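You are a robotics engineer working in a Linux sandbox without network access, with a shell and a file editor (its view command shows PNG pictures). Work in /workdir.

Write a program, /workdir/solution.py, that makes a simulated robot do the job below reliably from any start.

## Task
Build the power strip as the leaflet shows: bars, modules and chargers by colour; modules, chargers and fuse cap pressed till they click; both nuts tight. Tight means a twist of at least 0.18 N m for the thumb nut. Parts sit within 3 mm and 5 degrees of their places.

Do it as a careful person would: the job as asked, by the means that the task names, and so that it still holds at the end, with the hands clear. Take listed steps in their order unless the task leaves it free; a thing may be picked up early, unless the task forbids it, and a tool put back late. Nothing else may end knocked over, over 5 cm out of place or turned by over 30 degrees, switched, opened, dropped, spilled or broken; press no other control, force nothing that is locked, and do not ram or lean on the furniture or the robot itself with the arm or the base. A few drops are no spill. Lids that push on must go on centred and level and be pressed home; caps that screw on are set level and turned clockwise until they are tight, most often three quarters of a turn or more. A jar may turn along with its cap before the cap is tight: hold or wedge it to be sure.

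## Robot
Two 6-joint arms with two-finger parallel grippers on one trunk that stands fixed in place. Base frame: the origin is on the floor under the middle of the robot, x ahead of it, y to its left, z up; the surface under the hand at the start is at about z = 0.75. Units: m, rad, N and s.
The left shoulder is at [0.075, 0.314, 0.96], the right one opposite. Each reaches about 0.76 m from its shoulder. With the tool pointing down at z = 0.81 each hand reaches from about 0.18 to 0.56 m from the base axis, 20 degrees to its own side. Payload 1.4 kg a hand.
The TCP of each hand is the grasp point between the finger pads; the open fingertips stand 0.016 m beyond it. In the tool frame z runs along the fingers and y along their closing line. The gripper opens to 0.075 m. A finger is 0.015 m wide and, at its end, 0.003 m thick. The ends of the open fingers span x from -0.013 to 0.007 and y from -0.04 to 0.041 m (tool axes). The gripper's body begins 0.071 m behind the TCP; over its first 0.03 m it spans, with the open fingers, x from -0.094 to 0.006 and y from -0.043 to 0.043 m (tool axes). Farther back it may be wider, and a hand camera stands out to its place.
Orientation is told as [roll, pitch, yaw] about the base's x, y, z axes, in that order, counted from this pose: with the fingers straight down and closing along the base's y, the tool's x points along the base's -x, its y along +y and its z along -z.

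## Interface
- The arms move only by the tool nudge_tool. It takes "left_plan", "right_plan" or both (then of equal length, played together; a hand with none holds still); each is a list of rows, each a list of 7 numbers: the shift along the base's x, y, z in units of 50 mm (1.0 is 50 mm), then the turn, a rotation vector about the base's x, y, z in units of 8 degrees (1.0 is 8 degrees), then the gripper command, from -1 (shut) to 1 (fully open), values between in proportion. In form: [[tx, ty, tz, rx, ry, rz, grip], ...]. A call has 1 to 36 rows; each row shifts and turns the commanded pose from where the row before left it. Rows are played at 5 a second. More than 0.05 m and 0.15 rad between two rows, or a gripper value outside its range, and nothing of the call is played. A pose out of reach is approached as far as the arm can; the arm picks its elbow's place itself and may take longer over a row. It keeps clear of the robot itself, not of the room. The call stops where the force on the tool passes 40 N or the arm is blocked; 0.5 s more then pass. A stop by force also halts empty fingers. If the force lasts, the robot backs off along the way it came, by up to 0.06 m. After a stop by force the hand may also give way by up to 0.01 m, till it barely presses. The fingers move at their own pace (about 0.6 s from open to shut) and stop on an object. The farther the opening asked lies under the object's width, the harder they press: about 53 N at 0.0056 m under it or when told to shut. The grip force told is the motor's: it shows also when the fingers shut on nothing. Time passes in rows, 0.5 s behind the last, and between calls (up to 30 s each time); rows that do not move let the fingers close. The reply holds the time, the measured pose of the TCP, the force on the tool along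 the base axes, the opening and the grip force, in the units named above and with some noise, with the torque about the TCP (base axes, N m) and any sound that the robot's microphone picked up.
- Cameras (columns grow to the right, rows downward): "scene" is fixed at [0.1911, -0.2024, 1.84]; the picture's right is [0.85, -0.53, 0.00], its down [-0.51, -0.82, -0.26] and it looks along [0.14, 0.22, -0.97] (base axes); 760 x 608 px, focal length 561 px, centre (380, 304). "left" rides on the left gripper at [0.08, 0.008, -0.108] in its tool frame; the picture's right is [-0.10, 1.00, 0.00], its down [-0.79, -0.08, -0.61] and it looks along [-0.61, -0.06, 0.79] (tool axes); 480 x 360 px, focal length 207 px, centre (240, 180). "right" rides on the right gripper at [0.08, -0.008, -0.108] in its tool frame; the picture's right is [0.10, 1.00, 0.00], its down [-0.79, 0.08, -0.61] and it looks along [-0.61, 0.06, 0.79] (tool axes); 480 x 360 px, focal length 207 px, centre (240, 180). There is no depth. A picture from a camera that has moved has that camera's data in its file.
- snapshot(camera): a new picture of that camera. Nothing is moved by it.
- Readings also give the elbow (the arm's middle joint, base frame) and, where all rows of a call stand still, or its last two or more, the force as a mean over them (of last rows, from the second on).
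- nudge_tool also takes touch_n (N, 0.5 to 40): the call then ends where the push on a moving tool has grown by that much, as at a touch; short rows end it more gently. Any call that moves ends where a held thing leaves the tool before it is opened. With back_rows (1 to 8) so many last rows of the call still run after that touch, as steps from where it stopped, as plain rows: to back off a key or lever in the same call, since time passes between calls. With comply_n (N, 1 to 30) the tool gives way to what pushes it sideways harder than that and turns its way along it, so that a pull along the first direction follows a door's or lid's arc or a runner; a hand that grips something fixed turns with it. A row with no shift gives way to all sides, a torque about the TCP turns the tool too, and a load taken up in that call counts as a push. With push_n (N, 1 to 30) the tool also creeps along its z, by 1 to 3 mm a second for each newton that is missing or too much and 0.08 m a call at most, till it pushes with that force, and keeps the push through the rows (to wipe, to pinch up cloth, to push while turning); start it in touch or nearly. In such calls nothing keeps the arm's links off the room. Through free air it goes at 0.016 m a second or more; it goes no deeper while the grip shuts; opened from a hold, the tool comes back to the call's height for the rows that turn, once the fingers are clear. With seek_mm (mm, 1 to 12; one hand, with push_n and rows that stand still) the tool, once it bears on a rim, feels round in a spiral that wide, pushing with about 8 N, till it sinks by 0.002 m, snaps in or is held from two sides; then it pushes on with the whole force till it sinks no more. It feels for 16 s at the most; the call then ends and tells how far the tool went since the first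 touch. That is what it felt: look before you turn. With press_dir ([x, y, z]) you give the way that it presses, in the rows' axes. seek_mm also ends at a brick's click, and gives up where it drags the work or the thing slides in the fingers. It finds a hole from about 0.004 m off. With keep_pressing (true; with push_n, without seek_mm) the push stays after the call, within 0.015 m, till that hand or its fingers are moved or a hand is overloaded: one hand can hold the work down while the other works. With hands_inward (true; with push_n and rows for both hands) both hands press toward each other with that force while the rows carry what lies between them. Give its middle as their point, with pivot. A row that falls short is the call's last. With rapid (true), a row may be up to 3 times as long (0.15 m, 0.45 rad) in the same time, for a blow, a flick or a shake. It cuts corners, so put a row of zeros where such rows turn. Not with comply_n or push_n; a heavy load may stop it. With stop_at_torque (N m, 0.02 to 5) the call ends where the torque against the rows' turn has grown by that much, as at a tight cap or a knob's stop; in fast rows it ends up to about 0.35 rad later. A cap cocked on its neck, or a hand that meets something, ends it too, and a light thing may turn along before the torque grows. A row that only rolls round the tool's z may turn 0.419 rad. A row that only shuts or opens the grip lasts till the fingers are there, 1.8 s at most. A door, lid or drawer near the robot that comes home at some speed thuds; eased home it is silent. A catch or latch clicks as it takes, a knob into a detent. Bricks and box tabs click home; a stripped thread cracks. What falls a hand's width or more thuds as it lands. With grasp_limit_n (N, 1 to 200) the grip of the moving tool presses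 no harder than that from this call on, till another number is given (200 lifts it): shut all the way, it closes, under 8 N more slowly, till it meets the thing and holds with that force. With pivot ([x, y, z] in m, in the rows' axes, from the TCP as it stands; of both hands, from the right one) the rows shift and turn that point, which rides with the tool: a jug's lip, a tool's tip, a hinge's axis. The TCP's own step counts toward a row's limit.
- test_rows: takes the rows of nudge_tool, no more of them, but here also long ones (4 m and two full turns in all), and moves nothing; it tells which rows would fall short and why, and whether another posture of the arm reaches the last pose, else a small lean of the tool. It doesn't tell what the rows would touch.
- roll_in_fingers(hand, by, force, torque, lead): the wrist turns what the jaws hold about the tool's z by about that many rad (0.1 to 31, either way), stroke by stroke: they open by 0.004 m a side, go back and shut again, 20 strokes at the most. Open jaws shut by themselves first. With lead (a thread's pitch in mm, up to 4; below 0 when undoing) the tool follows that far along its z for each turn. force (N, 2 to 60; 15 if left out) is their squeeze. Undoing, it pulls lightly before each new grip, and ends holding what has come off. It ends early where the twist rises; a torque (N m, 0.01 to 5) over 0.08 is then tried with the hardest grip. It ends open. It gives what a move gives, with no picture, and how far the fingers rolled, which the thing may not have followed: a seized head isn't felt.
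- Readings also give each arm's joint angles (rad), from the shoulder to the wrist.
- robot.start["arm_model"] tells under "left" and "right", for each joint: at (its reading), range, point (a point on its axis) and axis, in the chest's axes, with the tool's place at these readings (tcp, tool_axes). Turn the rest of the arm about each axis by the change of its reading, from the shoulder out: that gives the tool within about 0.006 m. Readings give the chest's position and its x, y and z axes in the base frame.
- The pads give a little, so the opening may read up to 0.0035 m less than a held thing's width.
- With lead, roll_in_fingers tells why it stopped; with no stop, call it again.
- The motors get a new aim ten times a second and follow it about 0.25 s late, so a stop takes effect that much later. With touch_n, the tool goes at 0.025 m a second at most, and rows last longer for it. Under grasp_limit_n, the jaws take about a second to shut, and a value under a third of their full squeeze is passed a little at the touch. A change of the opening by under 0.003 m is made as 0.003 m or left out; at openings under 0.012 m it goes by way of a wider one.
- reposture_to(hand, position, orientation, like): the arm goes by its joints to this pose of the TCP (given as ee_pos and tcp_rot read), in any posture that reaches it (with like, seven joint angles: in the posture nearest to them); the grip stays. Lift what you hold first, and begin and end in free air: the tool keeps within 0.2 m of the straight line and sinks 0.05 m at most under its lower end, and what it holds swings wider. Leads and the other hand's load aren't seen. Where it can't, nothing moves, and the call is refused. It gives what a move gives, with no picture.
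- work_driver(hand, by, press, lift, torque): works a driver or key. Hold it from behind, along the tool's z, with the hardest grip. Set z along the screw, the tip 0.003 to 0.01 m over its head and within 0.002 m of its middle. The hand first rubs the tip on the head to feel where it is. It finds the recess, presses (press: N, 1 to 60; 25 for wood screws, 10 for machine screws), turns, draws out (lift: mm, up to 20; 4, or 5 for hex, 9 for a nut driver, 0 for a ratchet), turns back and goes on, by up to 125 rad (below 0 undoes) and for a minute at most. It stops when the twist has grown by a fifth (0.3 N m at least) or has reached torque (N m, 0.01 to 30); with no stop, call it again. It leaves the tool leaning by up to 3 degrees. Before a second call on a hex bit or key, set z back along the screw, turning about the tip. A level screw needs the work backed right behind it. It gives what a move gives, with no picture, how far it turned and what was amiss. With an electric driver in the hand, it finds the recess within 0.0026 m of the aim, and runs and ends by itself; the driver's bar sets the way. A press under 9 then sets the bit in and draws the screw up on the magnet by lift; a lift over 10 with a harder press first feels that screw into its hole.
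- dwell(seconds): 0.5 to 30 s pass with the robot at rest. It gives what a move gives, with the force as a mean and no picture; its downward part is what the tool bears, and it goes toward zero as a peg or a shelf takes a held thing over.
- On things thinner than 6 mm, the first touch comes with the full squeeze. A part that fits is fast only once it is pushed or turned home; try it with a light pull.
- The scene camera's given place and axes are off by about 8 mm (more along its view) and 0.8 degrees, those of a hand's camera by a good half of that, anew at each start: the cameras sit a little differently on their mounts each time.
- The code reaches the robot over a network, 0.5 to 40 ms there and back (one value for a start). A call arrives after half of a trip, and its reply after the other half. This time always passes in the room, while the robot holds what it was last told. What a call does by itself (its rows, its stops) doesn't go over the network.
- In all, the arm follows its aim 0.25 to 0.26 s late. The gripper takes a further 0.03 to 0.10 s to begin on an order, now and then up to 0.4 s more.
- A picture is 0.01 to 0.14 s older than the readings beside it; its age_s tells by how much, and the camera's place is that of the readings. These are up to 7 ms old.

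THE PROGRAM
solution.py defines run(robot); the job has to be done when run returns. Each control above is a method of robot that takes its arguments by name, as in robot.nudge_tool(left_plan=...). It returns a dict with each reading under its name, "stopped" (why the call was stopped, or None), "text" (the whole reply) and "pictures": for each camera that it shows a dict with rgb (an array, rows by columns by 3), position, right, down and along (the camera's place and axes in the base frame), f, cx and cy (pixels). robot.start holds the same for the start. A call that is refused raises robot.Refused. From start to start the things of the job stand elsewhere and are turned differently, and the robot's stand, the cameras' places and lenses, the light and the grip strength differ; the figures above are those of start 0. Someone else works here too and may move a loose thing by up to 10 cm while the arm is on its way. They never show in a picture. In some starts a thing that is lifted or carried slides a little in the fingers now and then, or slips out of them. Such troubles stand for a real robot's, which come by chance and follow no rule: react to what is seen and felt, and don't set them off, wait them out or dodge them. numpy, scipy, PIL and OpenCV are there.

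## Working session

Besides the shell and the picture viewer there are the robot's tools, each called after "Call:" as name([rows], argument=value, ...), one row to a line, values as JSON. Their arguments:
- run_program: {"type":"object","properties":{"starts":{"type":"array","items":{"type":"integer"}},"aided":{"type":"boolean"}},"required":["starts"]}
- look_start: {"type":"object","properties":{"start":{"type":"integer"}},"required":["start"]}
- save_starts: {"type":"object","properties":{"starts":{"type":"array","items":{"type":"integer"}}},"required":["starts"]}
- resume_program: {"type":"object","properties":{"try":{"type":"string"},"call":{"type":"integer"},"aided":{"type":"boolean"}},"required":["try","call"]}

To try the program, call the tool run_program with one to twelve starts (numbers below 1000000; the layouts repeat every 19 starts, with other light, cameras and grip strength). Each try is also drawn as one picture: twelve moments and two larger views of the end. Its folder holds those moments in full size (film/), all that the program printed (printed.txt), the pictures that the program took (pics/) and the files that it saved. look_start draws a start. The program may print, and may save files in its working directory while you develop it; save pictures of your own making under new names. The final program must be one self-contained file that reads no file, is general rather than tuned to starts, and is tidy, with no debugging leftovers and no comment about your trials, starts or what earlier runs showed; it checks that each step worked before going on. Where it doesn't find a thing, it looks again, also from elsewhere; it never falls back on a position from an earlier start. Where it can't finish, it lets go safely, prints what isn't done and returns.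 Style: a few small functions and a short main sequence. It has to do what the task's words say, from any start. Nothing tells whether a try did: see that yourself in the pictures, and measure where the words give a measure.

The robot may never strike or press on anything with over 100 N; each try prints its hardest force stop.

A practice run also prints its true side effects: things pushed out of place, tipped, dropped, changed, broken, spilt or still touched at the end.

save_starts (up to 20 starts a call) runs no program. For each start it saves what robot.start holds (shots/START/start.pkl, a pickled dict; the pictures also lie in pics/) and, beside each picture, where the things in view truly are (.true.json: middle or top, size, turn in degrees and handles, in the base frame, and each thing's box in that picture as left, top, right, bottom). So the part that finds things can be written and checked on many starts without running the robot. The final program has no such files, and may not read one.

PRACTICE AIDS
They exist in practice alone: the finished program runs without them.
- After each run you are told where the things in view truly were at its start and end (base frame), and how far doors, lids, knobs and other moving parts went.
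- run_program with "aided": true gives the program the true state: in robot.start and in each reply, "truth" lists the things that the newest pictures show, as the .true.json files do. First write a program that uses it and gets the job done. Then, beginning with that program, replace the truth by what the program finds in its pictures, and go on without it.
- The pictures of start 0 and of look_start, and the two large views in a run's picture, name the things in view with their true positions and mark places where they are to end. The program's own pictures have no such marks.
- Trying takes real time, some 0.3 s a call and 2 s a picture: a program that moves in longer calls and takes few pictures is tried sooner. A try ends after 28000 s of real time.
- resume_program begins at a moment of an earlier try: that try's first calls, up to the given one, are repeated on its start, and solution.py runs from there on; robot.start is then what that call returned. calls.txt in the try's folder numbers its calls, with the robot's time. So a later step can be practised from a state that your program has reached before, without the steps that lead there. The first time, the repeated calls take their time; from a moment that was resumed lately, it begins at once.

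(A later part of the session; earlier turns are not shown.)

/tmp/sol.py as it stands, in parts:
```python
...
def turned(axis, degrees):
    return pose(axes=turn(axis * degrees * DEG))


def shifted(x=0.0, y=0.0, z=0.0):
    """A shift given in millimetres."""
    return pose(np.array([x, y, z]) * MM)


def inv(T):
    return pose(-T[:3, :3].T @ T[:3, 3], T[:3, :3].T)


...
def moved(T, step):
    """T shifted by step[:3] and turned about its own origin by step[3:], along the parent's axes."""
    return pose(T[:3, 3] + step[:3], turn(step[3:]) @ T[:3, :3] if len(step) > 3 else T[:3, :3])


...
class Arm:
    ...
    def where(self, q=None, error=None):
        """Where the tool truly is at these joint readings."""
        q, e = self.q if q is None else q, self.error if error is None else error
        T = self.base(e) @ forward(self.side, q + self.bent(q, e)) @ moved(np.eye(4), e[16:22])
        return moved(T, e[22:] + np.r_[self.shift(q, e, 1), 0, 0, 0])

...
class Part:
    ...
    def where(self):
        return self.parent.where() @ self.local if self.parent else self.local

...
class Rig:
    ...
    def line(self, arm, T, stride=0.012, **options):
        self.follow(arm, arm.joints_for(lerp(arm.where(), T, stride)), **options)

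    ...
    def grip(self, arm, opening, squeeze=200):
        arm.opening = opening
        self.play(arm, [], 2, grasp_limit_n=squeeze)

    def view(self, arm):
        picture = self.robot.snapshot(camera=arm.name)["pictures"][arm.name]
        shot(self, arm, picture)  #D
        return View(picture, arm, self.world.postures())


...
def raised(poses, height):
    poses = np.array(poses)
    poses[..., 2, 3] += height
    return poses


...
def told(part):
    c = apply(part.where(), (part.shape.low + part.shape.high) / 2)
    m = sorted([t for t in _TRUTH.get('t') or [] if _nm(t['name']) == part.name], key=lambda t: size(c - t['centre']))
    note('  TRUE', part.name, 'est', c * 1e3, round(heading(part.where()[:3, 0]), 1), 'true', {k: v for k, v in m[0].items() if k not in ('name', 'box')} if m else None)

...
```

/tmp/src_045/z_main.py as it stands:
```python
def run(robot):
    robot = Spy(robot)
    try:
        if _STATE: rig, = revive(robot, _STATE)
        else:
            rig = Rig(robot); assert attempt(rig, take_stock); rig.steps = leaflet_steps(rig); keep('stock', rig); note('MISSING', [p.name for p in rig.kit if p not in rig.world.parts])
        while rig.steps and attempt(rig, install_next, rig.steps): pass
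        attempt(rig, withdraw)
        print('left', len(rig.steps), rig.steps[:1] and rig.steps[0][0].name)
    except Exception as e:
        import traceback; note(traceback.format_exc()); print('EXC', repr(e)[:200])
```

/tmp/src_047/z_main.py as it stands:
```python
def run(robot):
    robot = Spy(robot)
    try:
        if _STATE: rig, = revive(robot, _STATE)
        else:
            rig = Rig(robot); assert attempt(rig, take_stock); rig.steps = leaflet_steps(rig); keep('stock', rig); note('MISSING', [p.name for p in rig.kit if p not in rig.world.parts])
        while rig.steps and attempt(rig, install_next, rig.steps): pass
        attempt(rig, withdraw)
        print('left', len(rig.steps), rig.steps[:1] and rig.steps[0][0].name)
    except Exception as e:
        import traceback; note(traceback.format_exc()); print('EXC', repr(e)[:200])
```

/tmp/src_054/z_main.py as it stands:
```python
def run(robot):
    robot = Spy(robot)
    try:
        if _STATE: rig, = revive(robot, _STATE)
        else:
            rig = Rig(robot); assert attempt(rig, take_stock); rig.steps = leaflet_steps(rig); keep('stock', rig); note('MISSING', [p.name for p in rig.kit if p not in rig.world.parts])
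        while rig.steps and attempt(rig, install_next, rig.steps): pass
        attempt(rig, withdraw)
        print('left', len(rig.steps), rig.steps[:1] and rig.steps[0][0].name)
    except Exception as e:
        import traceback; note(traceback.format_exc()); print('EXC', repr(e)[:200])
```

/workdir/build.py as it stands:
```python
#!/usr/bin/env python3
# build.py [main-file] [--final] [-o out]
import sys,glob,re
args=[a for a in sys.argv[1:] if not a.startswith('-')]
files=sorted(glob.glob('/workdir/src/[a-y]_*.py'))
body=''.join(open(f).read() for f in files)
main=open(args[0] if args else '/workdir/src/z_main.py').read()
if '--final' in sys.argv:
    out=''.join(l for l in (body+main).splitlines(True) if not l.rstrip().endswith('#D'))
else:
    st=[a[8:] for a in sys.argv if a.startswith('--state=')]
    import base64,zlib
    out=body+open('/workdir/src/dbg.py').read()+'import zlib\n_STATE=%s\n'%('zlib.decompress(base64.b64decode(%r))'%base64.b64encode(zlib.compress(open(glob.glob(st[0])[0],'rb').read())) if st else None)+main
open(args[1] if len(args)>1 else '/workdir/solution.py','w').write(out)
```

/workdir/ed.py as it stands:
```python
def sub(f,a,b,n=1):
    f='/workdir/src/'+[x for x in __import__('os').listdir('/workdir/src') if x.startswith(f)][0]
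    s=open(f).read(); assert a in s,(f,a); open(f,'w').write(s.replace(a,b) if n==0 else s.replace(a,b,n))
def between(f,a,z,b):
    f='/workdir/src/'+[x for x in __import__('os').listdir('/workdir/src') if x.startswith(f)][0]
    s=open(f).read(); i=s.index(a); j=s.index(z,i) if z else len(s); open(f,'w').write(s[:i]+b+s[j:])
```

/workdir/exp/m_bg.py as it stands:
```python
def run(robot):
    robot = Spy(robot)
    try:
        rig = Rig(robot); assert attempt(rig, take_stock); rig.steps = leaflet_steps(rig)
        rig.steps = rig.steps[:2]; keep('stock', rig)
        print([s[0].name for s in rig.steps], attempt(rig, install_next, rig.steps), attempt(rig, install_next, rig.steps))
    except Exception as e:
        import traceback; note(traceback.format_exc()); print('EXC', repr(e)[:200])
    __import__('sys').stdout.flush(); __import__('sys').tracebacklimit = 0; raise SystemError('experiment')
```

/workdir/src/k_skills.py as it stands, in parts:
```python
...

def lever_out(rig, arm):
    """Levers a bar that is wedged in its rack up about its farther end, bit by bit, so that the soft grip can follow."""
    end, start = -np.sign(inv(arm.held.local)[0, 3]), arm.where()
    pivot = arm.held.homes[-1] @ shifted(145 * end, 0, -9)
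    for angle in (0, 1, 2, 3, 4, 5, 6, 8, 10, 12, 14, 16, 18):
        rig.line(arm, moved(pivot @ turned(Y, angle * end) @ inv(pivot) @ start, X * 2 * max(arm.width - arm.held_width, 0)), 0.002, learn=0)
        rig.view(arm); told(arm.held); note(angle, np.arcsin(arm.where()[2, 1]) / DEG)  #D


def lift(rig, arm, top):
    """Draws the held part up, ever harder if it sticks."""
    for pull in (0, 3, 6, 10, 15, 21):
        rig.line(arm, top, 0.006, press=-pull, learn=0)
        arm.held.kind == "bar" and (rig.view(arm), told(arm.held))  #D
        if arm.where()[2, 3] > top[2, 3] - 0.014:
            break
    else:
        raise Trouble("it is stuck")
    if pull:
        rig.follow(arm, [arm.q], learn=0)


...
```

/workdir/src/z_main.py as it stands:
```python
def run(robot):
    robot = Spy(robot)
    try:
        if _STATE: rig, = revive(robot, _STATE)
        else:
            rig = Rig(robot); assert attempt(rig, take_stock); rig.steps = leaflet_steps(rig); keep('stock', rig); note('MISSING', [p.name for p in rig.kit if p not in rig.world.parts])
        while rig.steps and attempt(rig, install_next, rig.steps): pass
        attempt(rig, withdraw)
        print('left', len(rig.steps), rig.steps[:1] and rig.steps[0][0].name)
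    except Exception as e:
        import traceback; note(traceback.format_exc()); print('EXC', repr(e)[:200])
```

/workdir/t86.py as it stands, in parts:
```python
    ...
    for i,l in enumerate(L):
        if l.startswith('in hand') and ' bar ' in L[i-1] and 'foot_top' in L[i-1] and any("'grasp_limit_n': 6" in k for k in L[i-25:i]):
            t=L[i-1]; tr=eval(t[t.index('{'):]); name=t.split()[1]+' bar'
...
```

```bash
cd /workdir && for s in 195 43; do ./gl 061_start$s 62 | sed -E "s/TRUE green bar est \[[^]]*\] [-0-9.]* true//" | awk '/^#/{printf "\n%s", $0; next}{printf " | %s", $0}'; done; ./gl 061 70 | grep -E "==|stopped|in hand"
```

```text
 | == runs/061_start195
#59 127.8 l 2 {G: 6} at [673.8 182.3 769.6] lag [-6.4 0.3 -18.5] F [-3. 1.2 4.3] w 6.7
#60 129.8 l 5 at [674.6 181.7 770.5] lag [6.5 -1. -2.6] F [-0.1 0.7 2.6] w 6.0 |   {[0.678, 0.114, 0.761], 'yaw': -87.0, 'tilt': 10, [0.752, 0.77]} | 0 23.4338
#62 131.2 l 4 at [674.7 181.7 770.9] lag [6.5 -1.1 5.3] F [2. 0.5 0.7] w 6.2 |   {[0.678, 0.114, 0.761], 'yaw': -87.0, 'tilt': 10, [0.752, 0.77]} | 1 23.986
#64 133.0 l 6 at [674.2 181.1 771.8] lag [7.6 -1.9 7.6] F [-1.1 0.6 -1. ] w 5.9 |   {[0.678, 0.114, 0.761], 'yaw': -87.0, 'tilt': 10, [0.752, 0.77]} | 2 23.414
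#66 134.9 l 7 at [674.1 181.3 771.9] lag [6.1 -2.5 12.2] F [1.9 -0.1 -0.5] w 6.2 |   {[0.678, 0.114, 0.761], 'yaw': -87.0, 'tilt': 10, [0.752, 0.77]} | 3 24.5082
#68 137.3 l 9 at [673.8 180.5 776.8] lag [6.2 -2.2 6.1] F [-1.7 0.7 0.7] w 5.9 |   {[0.678, 0.113, 0.764], 'yaw': -87.0, 'tilt': 11, [0.751, 0.777]} | 4 23.7149
#70 139.4 l 8 at [673. 179.9 780.9] lag [8.7 -2.3 12.9] F [-1.1 -0.1 -1.4] w 5.7 |   {[0.677, 0.113, 0.766], 'yaw': -87.0, 'tilt': 11, [0.75, 0.782]} | 5 23.5217
#72 141.6 l 8 at [674. 179.5 782.4] lag [8.9 -2.7 15.9] F [2.9 -0.2 -0.7] w 5.7 |   {[0.678, 0.113, 0.767], 'yaw': -87.0, 'tilt': 12, [0.75, 0.784]} | 6 23.6703
#74 144.4 l 11 at [673.3 178.7 789.4] lag [7.5 -3.2 15.8] F [2.1 -0.5 -0.8] w 5.0 |   {[0.677, 0.113, 0.771], 'yaw': -87.0, 'tilt': 15, [0.75, 0.792]} | 8 23.7633
#76 147.1 l 11 at [670.9 176.8 797.6] lag [9. -3.1 14.7] F [0.2 0.6 -0.7] w 3.1 |   {[0.677, 0.112, 0.775], 'yaw': -87.0, 'tilt': 20, [0.75, 0.8]} | 10 22.9165
#78 149.7 l 10 at [671. 173.9 807.7] lag [4.3 -2.1 9.6] F [4.1 0.4 -1.3] w 2.9 |   {[0.676, 0.11, 0.781], 'yaw': -88.0, 'tilt': 26, [0.75, 0.812]} | 12 24.1591
#80 152.1 l 9 at [672.1 172.3 821.6] lag [3.5 -2.9 5.6] F [-1.7 0.7 -1.5] w 2.8 |   {[0.678, 0.109, 0.793], 'yaw': -88.0, 'tilt': 27, [0.756, 0.83]} | 14 24.4395
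#82 153.6 l 5 at [671. 169.6 821.9] lag [2.9 -2.3 5.1] F [-0.7 0.3 -0.5] w 2.8 |   {[0.677, 0.108, 0.791], 'yaw': -88.0, 'tilt': 27, [0.75, 0.832]} | 16 23.6399
#84 156.0 l 9 at [672.1 167.3 831.8] lag [2.1 -2.8 2.3] F [-1. 0.6 -0.8] w 2.8 |   {[0.678, 0.106, 0.799], 'yaw': -88.0, 'tilt': 28, [0.753, 0.844]} | 18 23.6867
#86 156.9 l 2 {G: 200} at [672.4 167.2 831.8] lag [2. -2.9 2.3] F [0.3 0.1 -0.6] w 2.1 |   {[0.678, 0.106, 0.799], 'yaw': -88.0, 'tilt': 28, [0.753, 0.844]} | in hand [0.1 -0.2 2.4 0.4 -2.2 0. ] 0.0021
#88 160.7 l 15 at [529.7 -11.1 815.8] lag [3.6 -3. 6.6] F [-0.6 0.7 -0.9] w 2.1 |   {[0.532, -0.079, 0.801], 'yaw': -87.0, 'tilt': 2, [0.791, 0.81]} | == runs/061_start43
#57 127.3 l 2 {G: 6} at [673.1 182.9 769.3] lag [-6.8 2.8 -20.3] F [-1.4 1.1 3.6] w 6.8
#58 129.4 l 5 at [674. 183.1 770.9] lag [5.8 0. -5.5] F [-3. 0.6 1.6] w 5.7 |   {[0.678, 0.114, 0.761], 'yaw': -87.0, 'tilt': 10, [0.752, 0.77]} | 0 23.4143
#60 130.8 l 4 at [673.9 183.1 771.4] lag [5.3 1.6 2.3] F [1.8 -0.5 1.4] w 6.0 |   {[0.678, 0.114, 0.761], 'yaw': -87.0, 'tilt': 10, [0.752, 0.77]} | 1 24.2226
#62 132.3 l 5 at [673.6 182.4 771.6] lag [5. 0.4 1. ] F [-1.1 0.4 0.6] w 5.7 |   {[0.678, 0.114, 0.761], 'yaw': -87.0, 'tilt': 10, [0.752, 0.77]} | 2 23.541
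#64 134.3 l 7 at [673.5 182.6 772.4] lag [6.6 -0.4 11.4] F [0.7 -1.1 -1.7] w 5.7 |   {[0.678, 0.114, 0.761], 'yaw': -87.0, 'tilt': 10, [0.752, 0.77]} | 3 23.865
#66 136.5 l 8 at [672.9 182.5 779.5] lag [7.4 -0.8 7.9] F [-1.7 0.3 -0.6] w 5.7 |   {[0.678, 0.113, 0.765], 'yaw': -87.0, 'tilt': 11, [0.75, 0.78]} | 4 23.5328
#68 138.4 l 7 at [672.9 181.5 781.2] lag [8.4 -0.5 10.4] F [1.3 0. -0.7] w 5.7 |   {[0.678, 0.113, 0.766], 'yaw': -87.0, 'tilt': 11, [0.75, 0.782]} | 5 23.4519
#70 140.6 l 8 at [672. 181.1 784.5] lag [8.3 -0.6 10.3] F [4.1 -0.5 -1.9] w 5.2 |   {[0.677, 0.113, 0.768], 'yaw': -86.0, 'tilt': 12, [0.75, 0.785]} | 6 23.069
#72 143.0 l 9 at [671.1 180.4 786.5] lag [7.9 -1.5 15.8] F [-0.3 0.5 -0.9] w 5.2 |   {[0.677, 0.113, 0.769], 'yaw': -86.0, 'tilt': 13, [0.75, 0.788]} | 8 23.0978
#74 145.9 l 12 at [670.3 179. 798.8] lag [8.5 -1.8 11. ] F [-1. 0.2 -0.8] w 3.1 |   {[0.677, 0.112, 0.774], 'yaw': -87.0, 'tilt': 19, [0.75, 0.798]} | 10 22.8978
#76 148.5 l 10 at [670.4 177.6 809.8] lag [4.4 -2.3 7.5] F [-0.6 0.6 -1.2] w 2.6 |   {[0.677, 0.112, 0.782], 'yaw': -88.0, 'tilt': 25, [0.751, 0.812]} | 12 23.8795
#78 150.7 l 8 at [670.4 175.1 815. ] lag [2.5 -1.8 2.1] F [-2. -0.2 -0.5] w 2.6 |   {[0.677, 0.111, 0.785], 'yaw': -88.0, 'tilt': 26, [0.75, 0.819]} | 14 23.6587
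#80 153.1 l 9 at [669.7 171.9 820.3] lag [2.7 -1.2 4.2] F [2.5 -0.5 -0.5] w 2.6 |   {[0.677, 0.108, 0.788], 'yaw': -88.0, 'tilt': 26, [0.75, 0.826]} | 16 23.5807
#82 155.6 l 10 at [669.1 169.6 826.1] lag [3.2 -1.6 5.4] F [-0.8 0.2 -0.5] w 2.6 |   {[0.675, 0.107, 0.792], 'yaw': -89.0, 'tilt': 26, [0.75, 0.833]} | 18 23.0551
#84 156.6 l 2 {G: 200} at [669.2 169.6 826. ] lag [3.2 -1.6 5.5] F [0.9 0.3 -0.7] w 1.8 |   {[0.675, 0.107, 0.792], 'yaw': -89.0, 'tilt': 26, [0.75, 0.833]} | in hand [0.2 0.3 2.7 0.5 -3.8 -0.2] 0.0018
#86 159.9 l 12 at [529.3 -9.8 818.2] lag [3.5 -2.5 4.9] F [2.3 -1. -0.7] w 1.8== runs/061_start195
in hand [0.1 -0.2 2.4 0.4 -2.2 0. ] 0.0021
== runs/061_start214
in hand [-0.1 0.2 2. 0.3 -0.3 -0.2] 0.0023
== runs/061_start24
in hand [-0. -0.7 3.2 0.5 -1.5 0.2] 0.0022
== runs/061_start43
in hand [0.2 0.3 2.7 0.5 -3.8 -0.2] 0.0018
```

```bash
cd /workdir && export OMP_NUM_THREADS=1 && for d in runs/061*; do grep TRUE $d/log.txt | tail -1 | cut -c1-200; done; python3 - <<'E'
from ed import *
between('k','def lever_out(rig, arm):','def lift(', '''def lever_out(rig, arm):
    """Levers a bar that is wedged in its rack up about its farther end, bit by bit till it lies flat between the pads."""
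    end = -np.sign(inv(arm.held.local)[0, 3])
    pivot = arm.held.homes[-1] @ shifted(145 * end, 0, -9)
    hands = [pivot @ turned(Y, angle * end) @ inv(pivot) @ arm.where() for angle in np.arange(0, 19, 1.5)]
    for hand in hands:
        if arm.width > arm.held_width:
            rig.line(arm, moved(hand, X * 2 * (arm.width - arm.held_width)), 0.002, learn=0)
    rig.grip(arm, 0)
    lift(rig, arm, raised(hand, 0.01))


''')
sub('k','''        arm.held.kind == "bar" and (rig.view(arm), told(arm.held))  #D
''','')
E
python3 build.py exp/m_bg.py
```

```text
  TRUE green bar est [533.  -81.3 801.4] 92.7 true {'centre': [0.532, -0.079, 0.801], 'size': [0.289, 0.003, 0.018], 'yaw': -87.0, 'tilt': 2, 'foot_top_z': [0.791, 0.81]}
  TRUE green bar est [535.6 -77.7 800.9] 93.0 true {'centre': [0.535, -0.076, 0.799], 'size': [0.289, 0.003, 0.018], 'yaw': -87.0, 'tilt': 2, 'foot_top_z': [0.787, 0.811]}
  TRUE green bar est [534.7 -79.9 808.5] 92.7 true {'centre': [0.534, -0.077, 0.809], 'size': [0.289, 0.003, 0.018], 'yaw': -87.0, 'tilt': 1, 'foot_top_z': [0.799, 0.818]}
  TRUE green bar est [532.6 -79.6 801.4] 92.4 true {'centre': [0.531, -0.079, 0.797], 'size': [0.289, 0.003, 0.018], 'yaw': -87.0, 'tilt': 3, 'foot_top_z': [0.781, 0.813]}
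```

Call:
run_program(starts=[195,214,24,43,153,191,210,208,206,62], aided=true)

```text
start 195: the program crashed; ended at 250 s after 185 calls; force stops 0; side effects: none; picture: runs/062_start195/film.png
truly, at the start (base frame, m): strip chassis middle [0.538, -0.079, 0.784], turned -87.0 degrees; brown bus bar middle [0.646, 0.112, 0.761], turned -87.0 degrees; green bus bar middle [0.679, 0.114, 0.761], turned -87.0 degrees; blue bus bar middle [0.613, 0.11, 0.761], turned -87.0 degrees; module deck middle [0.673, -0.248, 0.766], turned -88.0 degrees; face plate middle [0.423, -0.085, 0.764], turned -87.0 degrees; end block middle [0.402, -0.357, 0.76], turned -92.0 degrees; end block middle [0.398, -0.433, 0.76], turned 42.0 degrees; cartridge fuse middle [0.548, 0.257, 0.769], turned -87.0 degrees; fuse module middle [0.496, 0.29, 0.766], turned -111.0 degrees; lamp module middle [0.473, 0.183, 0.765], turned -71.0 degrees; white socket module middle [0.397, 0.284, 0.764], turned 43.0 degrees; red socket module middle [0.547, 0.161, 0.764], turned 5.0 degrees; blue socket module middle [0.397, 0.194, 0.764], turned -111.0 degrees; usb module middle [0.4, 0.362, 0.764], turned -99.0 degrees; thumb nut middle [0.663, -0.521, 0.758], turned 106.0 degrees
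truly, at the end (base frame, m): strip chassis middle [0.538, -0.079, 0.784], turned -87.0 degrees; brown bus bar middle [0.519, -0.078, 0.767], turned -87.0 degrees; green bus bar middle [0.538, -0.079, 0.767], turned -87.0 degrees; blue bus bar middle [0.613, 0.11, 0.761], turned -87.0 degrees; module deck middle [0.673, -0.248, 0.766], turned -88.0 degrees; face plate middle [0.423, -0.085, 0.764], turned -87.0 degrees; end block middle [0.402, -0.357, 0.76], turned -92.0 degrees; end block middle [0.398, -0.433, 0.76], turned 42.0 degrees; fuse module middle [0.496, 0.29, 0.766], turned -111.0 degrees; lamp module middle [0.473, 0.183, 0.765], turned -71.0 degrees; white socket module middle [0.397, 0.284, 0.764], turned 43.0 degrees; red socket module middle [0.547, 0.161, 0.764], turned 5.0 degrees; blue socket module middle [0.397, 0.194, 0.764], turned -111.0 degrees; thumb nut middle [0.663, -0.521, 0.758], turned 106.0 degrees; thumb nut middle [0.438, -0.555, 0.758], turned 76.0 degrees; fuse cap middle [0.745, 0.221, 0.762], turned 174.0 degrees
['brown bar', 'green bar'] True True
SystemError: experiment

start 214: the program crashed; ended at 237 s after 172 calls; force stops 0; side effects: none; picture: runs/062_start214/film.png
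truly, at the start (base frame, m): strip chassis middle [0.538, -0.079, 0.784], turned -87.0 degrees; brown bus bar middle [0.646, 0.112, 0.761], turned -87.0 degrees; green bus bar middle [0.679, 0.114, 0.761], turned -87.0 degrees; blue bus bar middle [0.613, 0.11, 0.761], turned -87.0 degrees; module deck middle [0.673, -0.248, 0.766], turned -88.0 degrees; face plate middle [0.423, -0.085, 0.764], turned -87.0 degrees; end block middle [0.402, -0.357, 0.76], turned -92.0 degrees; end block middle [0.398, -0.433, 0.76], turned 42.0 degrees; fuse module middle [0.496, 0.29, 0.766], turned -111.0 degrees; lamp module middle [0.473, 0.183, 0.765], turned -71.0 degrees; white socket module middle [0.397, 0.284, 0.764], turned 43.0 degrees; red socket module middle [0.547, 0.161, 0.764], turned 5.0 degrees; blue socket module middle [0.397, 0.194, 0.764], turned -111.0 degrees; usb module middle [0.4, 0.362, 0.764], turned -99.0 degrees; thumb nut middle [0.663, -0.521, 0.758], turned 106.0 degrees; thumb nut middle [0.438, -0.555, 0.758], turned 76.0 degrees
truly, at the end (base frame, m): strip chassis middle [0.538, -0.079, 0.784], turned -87.0 degrees; brown bus bar middle [0.519, -0.079, 0.767], turned -87.0 degrees; green bus bar middle [0.538, -0.08, 0.767], turned -87.0 degrees; blue bus bar middle [0.613, 0.11, 0.761], turned -87.0 degrees; module deck middle [0.673, -0.248, 0.766], turned -88.0 degrees; face plate middle [0.423, -0.085, 0.764], turned -87.0 degrees; end block middle [0.402, -0.357, 0.76], turned -92.0 degrees; end block middle [0.398, -0.433, 0.76], turned 42.0 degrees; lamp module middle [0.473, 0.183, 0.765], turned -71.0 degrees; white socket module middle [0.397, 0.284, 0.764], turned 43.0 degrees; red socket module middle [0.547, 0.161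, 0.764], turned 5.0 degrees; blue socket module middle [0.397, 0.194, 0.764], turned -111.0 degrees; thumb nut middle [0.663, -0.521, 0.758], turned 106.0 degrees; thumb nut middle [0.438, -0.555, 0.758], turned 76.0 degrees; fuse cap middle [0.745, 0.221, 0.762], turned 174.0 degrees; white test charger middle [0.47, -0.443, 0.761], turned 18.0 degrees
['brown bar', 'green bar'] True True
SystemError: experiment

start 24: the program crashed; ended at 235 s after 164 calls; force stops 0; side effects: none; picture: runs/062_start24/film.png
truly, at the start (base frame, m): strip chassis middle [0.538, -0.079, 0.784], turned -87.0 degrees; brown bus bar middle [0.646, 0.112, 0.761], turned -87.0 degrees; green bus bar middle [0.679, 0.114, 0.761], turned -87.0 degrees; blue bus bar middle [0.613, 0.11, 0.761], turned -87.0 degrees; module deck middle [0.673, -0.248, 0.766], turned -88.0 degrees; face plate middle [0.423, -0.085, 0.764], turned -87.0 degrees; end block middle [0.402, -0.357, 0.76], turned -92.0 degrees; end block middle [0.398, -0.433, 0.76], turned 42.0 degrees; fuse module middle [0.496, 0.29, 0.766], turned -111.0 degrees; lamp module middle [0.473, 0.183, 0.765], turned -71.0 degrees; white socket module middle [0.397, 0.284, 0.764], turned 43.0 degrees; red socket module middle [0.547, 0.161, 0.764], turned 5.0 degrees; blue socket module middle [0.397, 0.194, 0.764], turned -111.0 degrees; usb module middle [0.4, 0.362, 0.764], turned -99.0 degrees; thumb nut middle [0.663, -0.521, 0.758], turned 106.0 degrees; thumb nut middle [0.438, -0.555, 0.758], turned 76.0 degrees
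truly, at the end (base frame, m): strip chassis middle [0.538, -0.079, 0.784], turned -87.0 degrees; brown bus bar middle [0.519, -0.08, 0.767], turned -87.0 degrees; green bus bar middle [0.538, -0.08, 0.767], turned -87.0 degrees; blue bus bar middle [0.613, 0.11, 0.761], turned -87.0 degrees; module deck middle [0.673, -0.248, 0.766], turned -88.0 degrees; face plate middle [0.423, -0.085, 0.764], turned -87.0 degrees; end block middle [0.402, -0.357, 0.76], turned -92.0 degrees; end block middle [0.398, -0.433, 0.76], turned 42.0 degrees; lamp module middle [0.473, 0.183, 0.765], turned -71.0 degrees; white socket module middle [0.397, 0.284, 0.764], turned 43.0 degrees; red socket module middle [0.547, 0.161, 0.764], turned 5.0 degrees; blue socket module middle [0.397, 0.194, 0.764], turned -111.0 degrees; thumb nut middle [0.663, -0.521, 0.758], turned 106.0 degrees; thumb nut middle [0.438, -0.555, 0.758], turned 76.0 degrees; fuse cap middle [0.745, 0.221, 0.762], turned 174.0 degrees; white test charger middle [0.47, -0.443, 0.761], turned 18.0 degrees
['brown bar', 'green bar'] True True
SystemError: experiment

start 43: the program crashed; ended at 246 s after 169 calls; force stops 0; side effects: none; picture: runs/062_start43/film.png
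truly, at the start (base frame, m): strip chassis middle [0.538, -0.079, 0.784], turned -87.0 degrees; brown bus bar middle [0.646, 0.112, 0.761], turned -87.0 degrees; green bus bar middle [0.679, 0.114, 0.761], turned -87.0 degrees; blue bus bar middle [0.613, 0.11, 0.761], turned -87.0 degrees; module deck middle [0.673, -0.248, 0.766], turned -88.0 degrees; face plate middle [0.423, -0.085, 0.764], turned -87.0 degrees; end block middle [0.402, -0.357, 0.76], turned -92.0 degrees; end block middle [0.398, -0.433, 0.76], turned 42.0 degrees; cartridge fuse middle [0.548, 0.257, 0.769], turned -87.0 degrees; fuse module middle [0.496, 0.29, 0.766], turned -111.0 degrees; lamp module middle [0.473, 0.183, 0.765], turned -71.0 degrees; white socket module middle [0.397, 0.284, 0.764], turned 43.0 degrees; red socket module middle [0.547, 0.161, 0.764], turned 5.0 degrees; blue socket module middle [0.397, 0.194, 0.764], turned -111.0 degrees; usb module middle [0.4, 0.362, 0.764], turned -99.0 degrees; thumb nut middle [0.663, -0.521, 0.758], turned 106.0 degrees
truly, at the end (base frame, m): strip chassis middle [0.538, -0.079, 0.784], turned -87.0 degrees; brown bus bar middle [0.519, -0.08, 0.767], turned -87.0 degrees; green bus bar middle [0.538, -0.08, 0.767], turned -87.0 degrees; blue bus bar middle [0.613, 0.11, 0.761], turned -87.0 degrees; module deck middle [0.673, -0.248, 0.766], turned -88.0 degrees; face plate middle [0.423, -0.085, 0.764], turned -87.0 degrees; end block middle [0.402, -0.357, 0.76], turned -92.0 degrees; end block middle [0.398, -0.433, 0.76], turned 42.0 degrees; fuse module middle [0.496, 0.29, 0.766], turned -111.0 degrees; lamp module middle [0.473, 0.183, 0.765], turned -71.0 degrees; white socket module middle [0.397, 0.284,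 0.764], turned 43.0 degrees; red socket module middle [0.547, 0.161, 0.764], turned 5.0 degrees; blue socket module middle [0.397, 0.194, 0.764], turned -111.0 degrees; thumb nut middle [0.663, -0.521, 0.758], turned 106.0 degrees; thumb nut middle [0.438, -0.555, 0.758], turned 76.0 degrees; fuse cap middle [0.745, 0.221, 0.762], turned 174.0 degrees
['brown bar', 'green bar'] True True
SystemError: experiment

start 153: the program crashed; ended at 235 s after 167 calls; force stops 0; side effects: none; picture: runs/062_start153/film.png
truly, at the start (base frame, m): strip chassis middle [0.538, -0.029, 0.784], turned -87.0 degrees; brown bus bar middle [0.646, 0.162, 0.761], turned -87.0 degrees; green bus bar middle [0.679, 0.164, 0.761], turned -87.0 degrees; blue bus bar middle [0.613, 0.16, 0.761], turned -87.0 degrees; module deck middle [0.669, -0.192, 0.766], turned -91.0 degrees; face plate middle [0.398, -0.034, 0.764], turned -84.0 degrees; end block middle [0.415, -0.278, 0.76], turned 153.0 degrees; end block middle [0.659, -0.435, 0.76], turned -161.0 degrees; cartridge fuse middle [0.548, 0.307, 0.769], turned -87.0 degrees; fuse module middle [0.436, 0.306, 0.766], turned -79.0 degrees; lamp module middle [0.477, 0.236, 0.765], turned -167.0 degrees; white socket module middle [0.453, 0.374, 0.764], turned -83.0 degrees; red socket module middle [0.546, 0.254, 0.764], turned -78.0 degrees; blue socket module middle [0.385, 0.213, 0.764], turned -64.0 degrees; usb module middle [0.531, 0.388, 0.764], turned -131.0 degrees; thumb nut middle [0.573, -0.317, 0.758], turned -107.0 degrees
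truly, at the end (base frame, m): strip chassis middle [0.538, -0.029, 0.784], turned -87.0 degrees; brown bus bar middle [0.519, -0.031, 0.767], turned -87.0 degrees; green bus bar middle [0.538, -0.03, 0.767], turned -87.0 degrees; blue bus bar middle [0.613, 0.16, 0.761], turned -87.0 degrees; module deck middle [0.669, -0.192, 0.766], turned -91.0 degrees; face plate middle [0.398, -0.034, 0.764], turned -84.0 degrees; end block middle [0.415, -0.278, 0.76], turned 153.0 degrees; end block middle [0.659, -0.435, 0.76], turned -161.0 degrees; fuse module middle [0.436, 0.306, 0.766], turned -79.0 degrees; lamp module middle [0.477, 0.236, 0.765], turned -167.0 degrees; blue socket module middle [0.385, 0.213, 0.764], turned -64.0 degrees; usb module middle [0.531, 0.388, 0.764], turned -131.0 degrees; thumb nut middle [0.573, -0.317, 0.758], turned -107.0 degrees; thumb nut middle [0.462, -0.516, 0.758], turned -116.0 degrees; fuse cap middle [0.713, 0.409, 0.762], turned -153.0 degrees; white test charger middle [0.638, -0.515, 0.761], turned 21.0 degrees
['brown bar', 'green bar'] True True
SystemError: experiment

start 191: the program crashed; ended at 221 s after 155 calls; force stops 0; side effects: none; picture: runs/062_start191/film.png
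truly, at the start (base frame, m): strip chassis middle [0.538, -0.029, 0.784], turned -87.0 degrees; brown bus bar middle [0.646, 0.162, 0.761], turned -87.0 degrees; green bus bar middle [0.679, 0.164, 0.761], turned -87.0 degrees; blue bus bar middle [0.613, 0.16, 0.761], turned -87.0 degrees; module deck middle [0.669, -0.192, 0.766], turned -91.0 degrees; face plate middle [0.398, -0.034, 0.764], turned -84.0 degrees; end block middle [0.415, -0.278, 0.76], turned 153.0 degrees; end block middle [0.659, -0.435, 0.76], turned -161.0 degrees; fuse module middle [0.436, 0.306, 0.766], turned -79.0 degrees; lamp module middle [0.477, 0.236, 0.765], turned -167.0 degrees; white socket module middle [0.453, 0.374, 0.764], turned -83.0 degrees; red socket module middle [0.546, 0.254, 0.764], turned -78.0 degrees; blue socket module middle [0.385, 0.213, 0.764], turned -64.0 degrees; usb module middle [0.531, 0.388, 0.764], turned -131.0 degrees; thumb nut middle [0.573, -0.317, 0.758], turned -107.0 degrees; thumb nut middle [0.462, -0.516, 0.758], turned -116.0 degrees
truly, at the end (base frame, m): strip chassis middle [0.538, -0.029, 0.784], turned -87.0 degrees; brown bus bar middle [0.519, -0.031, 0.767], turned -87.0 degrees; green bus bar middle [0.538, -0.029, 0.767], turned -87.0 degrees; blue bus bar middle [0.613, 0.16, 0.761], turned -87.0 degrees; module deck middle [0.669, -0.192, 0.766], turned -91.0 degrees; face plate middle [0.398, -0.034, 0.764], turned -84.0 degrees; end block middle [0.415, -0.278, 0.76], turned 153.0 degrees; end block middle [0.659, -0.435, 0.76], turned -161.0 degrees; fuse module middle [0.436, 0.306, 0.766], turned -79.0 degrees; white socket module middle [0.453, 0.374, 0.764], turned -83.0 degrees; red socket module middle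 [0.546, 0.254, 0.764], turned -78.0 degrees; blue socket module middle [0.385, 0.213, 0.764], turned -64.0 degrees; usb module middle [0.531, 0.388, 0.764], turned -131.0 degrees; thumb nut middle [0.573, -0.317, 0.758], turned -107.0 degrees; thumb nut middle [0.462, -0.516, 0.758], turned -116.0 degrees; fuse cap middle [0.713, 0.409, 0.762], turned -153.0 degrees
['brown bar', 'green bar'] True True
SystemError: experiment

start 210: the program crashed; ended at 215 s after 148 calls; force stops 0; side effects: none; picture: runs/062_start210/film.png
truly, at the start (base frame, m): strip chassis middle [0.538, -0.029, 0.784], turned -87.0 degrees; brown bus bar middle [0.646, 0.162, 0.761], turned -87.0 degrees; green bus bar middle [0.679, 0.164, 0.761], turned -87.0 degrees; blue bus bar middle [0.613, 0.16, 0.761], turned -87.0 degrees; module deck middle [0.669, -0.192, 0.766], turned -91.0 degrees; face plate middle [0.398, -0.034, 0.764], turned -84.0 degrees; end block middle [0.415, -0.278, 0.76], turned 153.0 degrees; end block middle [0.659, -0.435, 0.76], turned -161.0 degrees; cartridge fuse middle [0.548, 0.307, 0.769], turned -87.0 degrees; fuse module middle [0.436, 0.306, 0.766], turned -79.0 degrees; lamp module middle [0.477, 0.236, 0.765], turned -167.0 degrees; white socket module middle [0.453, 0.374, 0.764], turned -83.0 degrees; red socket module middle [0.546, 0.254, 0.764], turned -78.0 degrees; blue socket module middle [0.385, 0.213, 0.764], turned -64.0 degrees; usb module middle [0.531, 0.388, 0.764], turned -131.0 degrees; thumb nut middle [0.573, -0.317, 0.758], turned -107.0 degrees
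truly, at the end (base frame, m): strip chassis middle [0.538, -0.029, 0.784], turned -87.0 degrees; brown bus bar middle [0.519, -0.03, 0.767], turned -87.0 degrees; green bus bar middle [0.538, -0.029, 0.767], turned -87.0 degrees; blue bus bar middle [0.613, 0.16, 0.761], turned -87.0 degrees; module deck middle [0.669, -0.192, 0.766], turned -91.0 degrees; face plate middle [0.398, -0.034, 0.764], turned -84.0 degrees; end block middle [0.415, -0.278, 0.76], turned 153.0 degrees; end block middle [0.659, -0.435, 0.76], turned -161.0 degrees; fuse module middle [0.436, 0.306, 0.766], turned -79.0 degrees; lamp module middle [0.477, 0.236, 0.765], turned -167.0 degrees; blue socket module middle [0.385, 0.213, 0.764], turned -64.0 degrees; usb module middle [0.531, 0.388, 0.764], turned -131.0 degrees; thumb nut middle [0.573, -0.317, 0.758], turned -107.0 degrees; thumb nut middle [0.462, -0.516, 0.758], turned -116.0 degrees; fuse cap middle [0.713, 0.409, 0.762], turned -153.0 degrees; white test charger middle [0.638, -0.515, 0.761], turned 21.0 degrees
['brown bar', 'green bar'] True True
SystemError: experiment

start 208: the program crashed; ended at 232 s after 197 calls; force stops 0; side effects: none; picture: runs/062_start208/film.png
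truly, at the start (base frame, m): strip chassis middle [0.538, -0.029, 0.784], turned -87.0 degrees; brown bus bar middle [0.646, 0.162, 0.761], turned -87.0 degrees; green bus bar middle [0.711, 0.187, 0.759], turned -82.0 degrees; blue bus bar middle [0.613, 0.16, 0.761], turned -87.0 degrees; module deck middle [0.665, -0.227, 0.766], turned -93.0 degrees; face plate middle [0.414, -0.07, 0.764], turned -86.0 degrees; end block middle [0.399, -0.334, 0.76], turned -16.0 degrees; end block middle [0.407, -0.458, 0.76], turned 21.0 degrees; fuse module middle [0.51, 0.358, 0.766], turned -109.0 degrees; lamp module middle [0.401, 0.243, 0.765], turned -86.0 degrees; white socket module middle [0.372, 0.32, 0.764], turned 121.0 degrees; red socket module middle [0.537, 0.217, 0.764], turned -2.0 degrees; blue socket module middle [0.377, 0.168, 0.764], turned -150.0 degrees; usb module middle [0.518, 0.463, 0.764], turned -156.0 degrees; thumb nut middle [0.574, -0.327, 0.758], turned -77.0 degrees; thumb nut middle [0.49, -0.253, 0.758], turned -94.0 degrees
truly, at the end (base frame, m): strip chassis middle [0.538, -0.029, 0.784], turned -87.0 degrees; brown bus bar middle [0.519, -0.031, 0.767], turned -87.0 degrees; green bus bar middle [0.538, -0.029, 0.767], turned -87.0 degrees; blue bus bar middle [0.613, 0.16, 0.761], turned -87.0 degrees; module deck middle [0.665, -0.227, 0.766], turned -93.0 degrees; face plate middle [0.414, -0.07, 0.764], turned -86.0 degrees; end block middle [0.399, -0.334, 0.76], turned -16.0 degrees; end block middle [0.407, -0.458, 0.76], turned 21.0 degrees; fuse module middle [0.51, 0.358, 0.766], turned -109.0 degrees; lamp module middle [0.401, 0.243, 0.765], turned -86.0 degrees; red socket module middle [0.537, 0.217, 0.764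], turned -2.0 degrees; blue socket module middle [0.377, 0.168, 0.764], turned -150.0 degrees; usb module middle [0.518, 0.463, 0.764], turned -156.0 degrees; thumb nut middle [0.574, -0.327, 0.758], turned -77.0 degrees; thumb nut middle [0.49, -0.253, 0.758], turned -94.0 degrees; white test charger middle [0.537, -0.512, 0.761], turned 92.0 degrees
['brown bar', 'green bar'] True True
SystemError: experiment

start 206: the program crashed; ended at 218 s after 157 calls; force stops 0; side effects: none; picture: runs/062_start206/film.png
truly, at the start (base frame, m): strip chassis middle [0.48, 0.046, 0.784], turned -87.0 degrees; brown bus bar middle [0.596, 0.262, 0.761], turned -87.0 degrees; green bus bar middle [0.629, 0.264, 0.761], turned -87.0 degrees; blue bus bar middle [0.563, 0.26, 0.761], turned -87.0 degrees; module deck middle [0.617, -0.132, 0.766], turned -87.0 degrees; face plate middle [0.373, 0.065, 0.764], turned -87.0 degrees; end block middle [0.367, -0.322, 0.76], turned 156.0 degrees; end block middle [0.367, -0.172, 0.76], turned -96.0 degrees; cartridge fuse middle [0.498, 0.407, 0.769], turned -87.0 degrees; fuse module middle [0.401, 0.388, 0.766], turned -90.0 degrees; lamp module middle [0.43, 0.3, 0.765], turned -89.0 degrees; white socket module middle [0.323, 0.412, 0.764], turned 2.0 degrees; red socket module middle [0.498, 0.316, 0.764], turned -75.0 degrees; blue socket module middle [0.317, 0.34, 0.764], turned -87.0 degrees; usb module middle [0.406, 0.49, 0.764], turned -85.0 degrees; thumb nut middle [0.619, -0.378, 0.758], turned -70.0 degrees
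truly, at the end (base frame, m): strip chassis middle [0.48, 0.046, 0.784], turned -87.0 degrees; brown bus bar middle [0.461, 0.043, 0.767], turned -87.0 degrees; green bus bar middle [0.48, 0.044, 0.767], turned -87.0 degrees; blue bus bar middle [0.563, 0.26, 0.761], turned -87.0 degrees; module deck middle [0.617, -0.132, 0.766], turned -87.0 degrees; face plate middle [0.373, 0.065, 0.764], turned -87.0 degrees; end block middle [0.367, -0.322, 0.76], turned 156.0 degrees; end block middle [0.367, -0.172, 0.76], turned -96.0 degrees; fuse module middle [0.401, 0.388, 0.766], turned -90.0 degrees; lamp module middle [0.43, 0.3, 0.765], turned -89.0 degrees; white socket module middle [0.323, 0.412, 0.764], turned 2.0 degrees; blue socket module middle [0.317, 0.34, 0.764], turned -87.0 degrees; thumb nut middle [0.619, -0.378, 0.758], turned -70.0 degrees; thumb nut middle [0.54, -0.271, 0.758], turned 121.0 degrees; fuse cap middle [0.488, 0.553, 0.762], turned -157.0 degrees; white test charger middle [0.551, -0.403, 0.761], turned 97.0 degrees
['brown bar', 'green bar'] True True
SystemError: experiment

start 62: the program crashed; ended at 243 s after 193 calls; force stops 0; side effects: none; picture: runs/062_start62/film.png
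truly, at the start (base frame, m): strip chassis middle [0.538, -0.079, 0.784], turned -87.0 degrees; brown bus bar middle [0.646, 0.112, 0.761], turned -87.0 degrees; green bus bar middle [0.679, 0.114, 0.761], turned -87.0 degrees; blue bus bar middle [0.613, 0.11, 0.761], turned -87.0 degrees; module deck middle [0.673, -0.248, 0.766], turned -88.0 degrees; face plate middle [0.423, -0.085, 0.764], turned -87.0 degrees; end block middle [0.402, -0.357, 0.76], turned -92.0 degrees; end block middle [0.398, -0.433, 0.76], turned 42.0 degrees; cartridge fuse middle [0.548, 0.257, 0.769], turned -87.0 degrees; fuse module middle [0.496, 0.29, 0.766], turned -111.0 degrees; lamp module middle [0.473, 0.183, 0.765], turned -71.0 degrees; white socket module middle [0.397, 0.284, 0.764], turned 43.0 degrees; red socket module middle [0.547, 0.161, 0.764], turned 5.0 degrees; blue socket module middle [0.397, 0.194, 0.764], turned -111.0 degrees; usb module middle [0.4, 0.362, 0.764], turned -99.0 degrees; thumb nut middle [0.663, -0.521, 0.758], turned 106.0 degrees
truly, at the end (base frame, m): strip chassis middle [0.538, -0.079, 0.784], turned -87.0 degrees; brown bus bar middle [0.519, -0.081, 0.767], turned -87.0 degrees; green bus bar middle [0.538, -0.079, 0.767], turned -87.0 degrees; blue bus bar middle [0.613, 0.11, 0.761], turned -87.0 degrees; module deck middle [0.673, -0.248, 0.766], turned -88.0 degrees; face plate middle [0.423, -0.085, 0.764], turned -87.0 degrees; end block middle [0.402, -0.357, 0.76], turned -92.0 degrees; end block middle [0.398, -0.433, 0.76], turned 42.0 degrees; fuse module middle [0.496, 0.29, 0.766], turned -111.0 degrees; lamp module middle [0.473, 0.183, 0.765], turned -71.0 degrees; blue socket module middle [0.397, 0.194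, 0.764], turned -111.0 degrees; usb module middle [0.4, 0.362, 0.764], turned -99.0 degrees; thumb nut middle [0.663, -0.521, 0.758], turned 106.0 degrees; thumb nut middle [0.438, -0.555, 0.758], turned 76.0 degrees; fuse cap middle [0.745, 0.221, 0.762], turned 174.0 degrees; white test charger middle [0.47, -0.443, 0.761], turned 18.0 degrees
['brown bar', 'green bar'] True True
SystemError: experiment
```

```bash
cd /workdir; for d in runs/062*; do echo == $d; grep -E "install|TROUBLE|'grasp_limit_n': 6|in hand|PLACED|stopped|PRESSED" $d/log.txt | sed -E "s/ +/ /g; s/\[ /[/g; s/'grasp_limit_n'/G/" | cut -c1-120; grep -c "True \[" $d/log.txt; done
```

```text
== runs/062_start153
===== install brown bar
#58 126.9 l 2 {G: 6} at [639.7 233. 771.2] lag [-7.3 -0.1 -13.6] F [-1.3 0.5 2.9] w 3.4
in hand [-0.6 -0.6 0.9 0.3 0.5 0.2] 0.0023
PRESSED False 5 [1.3 -0.9 0.4 -0.8 -0.7 -0.2]
PLACED brown bar True [1.4 -0.6 -0.5 -0.9 -0.3 0.1]
===== install green bar
#114 179.4 l 2 {G: 6} at [671.3 236.5 771.7] lag [-6.2 0.2 -18.5] F [-0.6 0.4 3.2] w 4.4 felt [-9. 3.2 -3.3 0.2 2.4 0.6]
in hand [-0.1 -0.2 2.6 0.4 0.8 0. ] 0.0021
PRESSED False 5 [0.7 -0.2 1.1 -0.5 -0.4 -0.2]
PLACED green bar True [0.8 0. 1. -0.2 -0.1 -0.1]
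2
== runs/062_start191
===== install brown bar
#56 127.0 l 2 {G: 6} at [641.4 234.5 770.9] lag [-5.7 0.8 -13.8] F [0. 0.3 2.7] w 3.4
in hand [-0.8 -0.4 0.5 0.3 -0.4 0. ] 0.0023
PRESSED False 5 [0.7 -0.6 -0.3 -0.2 -0.2 -0. ]
PLACED brown bar True [0.9 -0.5 -0.3 0.1 -0.1 0. ]
===== install green bar
#112 179.6 l 2 {G: 6} at [672.1 237.2 770.1] lag [-8.2 0.8 -17.8] F [-0.5 0.6 3. ] w 4.6
in hand [0.1 0.1 0.3 0.3 -0.8 -0.1] 0.0023
PRESSED False 5 [0.5 0.4 0.8 0.1 -0.2 -0.1]
PLACED green bar True [0.7 0.4 0.9 0.7 -0.1 -0. ]
2
== runs/062_start195
===== install brown bar
#56 126.5 l 2 {G: 6} at [642.9 181.3 769.8] lag [-4.8 -1.2 -15.6] F [-0.8 0.8 3.4] w 4.3 felt [-8.5 6.2 -4.9 0.5 2.3 1.1
in hand [-1.4 -0.5 1.4 0.2 -0.7 0.1] 0.0022
PRESSED False 5 [0.3 -1.1 1.1 2. -0.9 -0.2]
PLACED brown bar True [-1. -0.2 -0.2 2. -0.1 -0. ]
===== install green bar
#136 197.6 l 2 {G: 6} at [674.5 182.2 769.5] lag [-4.5 0.6 -20.7] F [-1.8 0.9 3.5] w 6.6 felt [-11.9 4.2 -4.2 0.6 3.1 1.
in hand [-1.3 -0.2 1.3 0.1 -1.7 0.1] 0.0022
PRESSED False 5 [0.6 -0.2 0.9 -0.6 -0.2 -0.2]
PLACED green bar True [0.8 -0.3 0.9 0.2 -0.1 -0.2]
6
== runs/062_start206
===== install brown bar
#55 125.7 l 2 {G: 6} at [598.7 262.9 771.9] lag [2.7 -0.9 -2.1] F [0.5 0.1 0.9] w 2.9
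in hand [0.4 -0.2 0.3 -0.3 -0.4 -0. ] 0.0021
PRESSED False 5 [0.7 -0.1 0.3 0. -0.4 -0. ]
PLACED brown bar True [0.6 0.2 0. 0.4 0.1 0.1]
===== install green bar
#104 172.2 l 2 {G: 6} at [629.7 267.7 770.1] lag [-3.9 -0.4 -10.5] F [0.6 0.2 3.1] w 3.8
in hand [-1.5 -0.2 -0.2 0.4 -0.9 0.2] 0.0023
PRESSED False 5 [0.5 0.1 0.9 -0.8 -0.4 -0. ]
PLACED green bar True [0.5 -0.3 0.6 -0.2 -0. 0.1]
2
== runs/062_start208
===== install brown bar
#59 125.0 l 2 {G: 6} at [642.7 231. 771.7] lag [-5.4 0.4 -14. ] F [0.1 0.3 3. ] w 3.5
in hand [0. -0.5 1.4 0.6 0.1 0. ] 0.0022
PRESSED False 5 [1. -0.8 0.5 -0.3 -1. -0.3]
PLACED brown bar True [1.3 -0.3 -0.6 -0.3 -0.1 0.2]
===== install green bar
#140 192.6 l 2 {G: 6} at [700.2 256.4 769.7] lag [-9.9 -0.3 -18.5] F [-2.1 0.1 3.3] w 2.9 felt [-9. 3. -8.1 0.2 2.3 0.8]
in hand [-0.2 -0.6 1.1 0.8 0.1 -0. ] 0.0022
PRESSED False 5 [-0.1 -0.6 1. 0.3 -0.7 -0.2]
PLACED green bar True [-0. -0.1 0.8 0.6 -0.2 0.1]
5
== runs/062_start210
===== install brown bar
#57 128.3 l 2 {G: 6} at [640.7 234. 771.4] lag [-7.4 -0. -16.5] F [-0.1 0.4 3.4] w 3.0
in hand [-0.1 0.4 1.4 0.1 2.7 -0.3] 0.0023
PRESSED False 5 [0.8 -0.7 0.7 0. -0.6 -0.1]
PLACED brown bar True [1. 0. -0.6 0.4 -0.1 0.2]
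===== install green bar
#102 170.8 l 2 {G: 6} at [672.6 238.3 770.7] lag [-6.1 0.4 -17.2] F [0. 0.6 3.4] w 5.3 felt [-10.2 2.4 -5.7 0.4 2.3 0.7]
in hand [-1.5 0. 1.7 0.3 -0.2 -0.2] 0.0023
PRESSED False 5 [-0.1 0.1 0.8 0.8 -0.5 -0.2]
PLACED green bar True [-0.1 0.3 0.8 1.6 -0.2 -0.1]
2
== runs/062_start214
===== install brown bar
#60 129.4 l 2 {G: 6} at [642.9 185.2 769.6] lag [-3.9 0.3 -14.2] F [-1.4 0.7 2.4] w 4.2
in hand [-3.3 -0.2 2.3 0.1 -0.5 0.1] 0.0023
PRESSED False 5 [-0. -1. 0.6 0.4 -0.3 -0.1]
PLACED brown bar True [0.4 -0.5 -0.6 0.8 -0.2 0.1]
===== install green bar
#128 193.4 l 2 {G: 6} at [674.8 183.4 770.3] lag [-4.6 1.9 -17.8] F [-1.1 0.7 3.6] w 5.9 felt [-11. 3.3 -7. 0.3 3.2 1.2]
in hand [0.1 -0.3 1.4 0.5 -1.1 -0.1] 0.0023
PRESSED False 5 [0.9 0.4 0.3 -1. -0.2 -0.2]
PLACED green bar True [0.9 -0.2 0.1 0. -0.3 -0.1]
3
== runs/062_start24
===== install brown bar
#59 129.7 l 2 {G: 6} at [643.1 181.2 769.4] lag [-4.7 1. -14.3] F [0.1 0.9 3.6] w 4.3 felt [-9.2 4.6 -7.2 0.6 3. 1.1]
in hand [-3.2 -0.9 2.1 0.5 -1.3 0.2] 0.0022
PRESSED False 5 [1.5 -0.8 0.7 0.1 -0.9 -0.2]
PLACED brown bar True [1.6 0.1 -0.5 -0.1 0.1 0.2]
===== install green bar
#114 187.2 l 2 {G: 6} at [674.6 181.8 770.6] lag [-6.1 0.6 -17.1] F [-1.8 0.5 3.4] w 6.0 felt [-9.5 3.5 -6.8 0.2 3. 0.6]
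in hand [-0.8 -0.8 2.6 0.7 -1.2 0.1] 0.0022
PRESSED False 5 [1.3 -1. 1.9 0.4 -0.8 -0.1]
PLACED green bar True [1.3 -0.5 1.3 0.5 -0.2 0. ]
3
== runs/062_start43
===== install brown bar
#59 130.0 l 2 {G: 6} at [643.2 182.6 769.3] lag [-5.5 0.5 -15.4] F [0.3 0.5 3.3] w 4.2 felt [-7.3 4.4 -4.5 0.4 1.9 0.9]
in hand [-3.2 -0.5 2.1 0.1 -1.4 0.3] 0.0023
PRESSED False 5 [0.4 -0.6 0.3 0.2 -0.2 -0.2]
PLACED brown bar True [0.6 -0.4 -0.4 0.6 -0.2 -0.1]
===== install green bar
#119 199.7 l 2 {G: 6} at [674.8 182.8 769.8] lag [-4.9 -0.1 -15. ] F [-2.7 0.3 3.1] w 6.0 felt [-8.9 4.7 -7. 0.2 2.6 0.8
in hand [-0.2 -0. 1.4 0.5 -2.4 -0.2] 0.0021
PRESSED False 5 [1.3 0.1 1.1 -0.2 -0.2 -0.1]
PLACED green bar True [1.4 0.2 0.8 0.6 -0.2 -0. ]
3
== runs/062_start62
===== install brown bar
#57 127.4 l 2 {G: 6} at [643. 182.6 769.2] lag [-4.9 0.9 -12.8] F [-1.1 0.6 2.8] w 4.3
in hand [-3.6 -0.7 2. 0.1 -0.6 0.4] 0.0023
PRESSED False 5 [0.7 -0.6 0.7 -0. -0.4 -0.2]
PLACED brown bar True [0.9 -0.3 -0.5 -0.3 -0.3 -0. ]
===== install green bar
#110 180.9 l 2 {G: 6} at [674.6 184. 769.8] lag [-6.5 -0.9 -16. ] F [-1.4 1.1 3.7] w 5.8 felt [-10. 6.1 -9.8 0.7 2.8 1.4
in hand [-2.4 -1. 2.6 1.1 -1.8 -0.2] 0.0023
PRESSED False 5 [-0.2 -0.9 1.6 0.4 -0.6 -0.1]
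PLACED green bar True [-0.1 -0.4 1.1 0.4 -0.2 -0. ]
4
```

```bash
cd /workdir && export OMP_NUM_THREADS=1 && python3 build.py && rm -rf /tmp/src_063 && cp -r src /tmp/src_063 && du -sh runs && du -s runs/* | sort -n | tail -3 && du -sh runs/054_start220/* | sort -h | tail -5
```

```text
43G	runs
885956	runs/041_start164
1354356	runs/038_start129
2199896	runs/044_start168
428K	runs/054_start220/state_238_trouble.pkl
1.3M	runs/054_start220/film.png
2.6M	runs/054_start220/film
74M	runs/054_start220/pics
166M	runs/054_start220/shots.pkl
```

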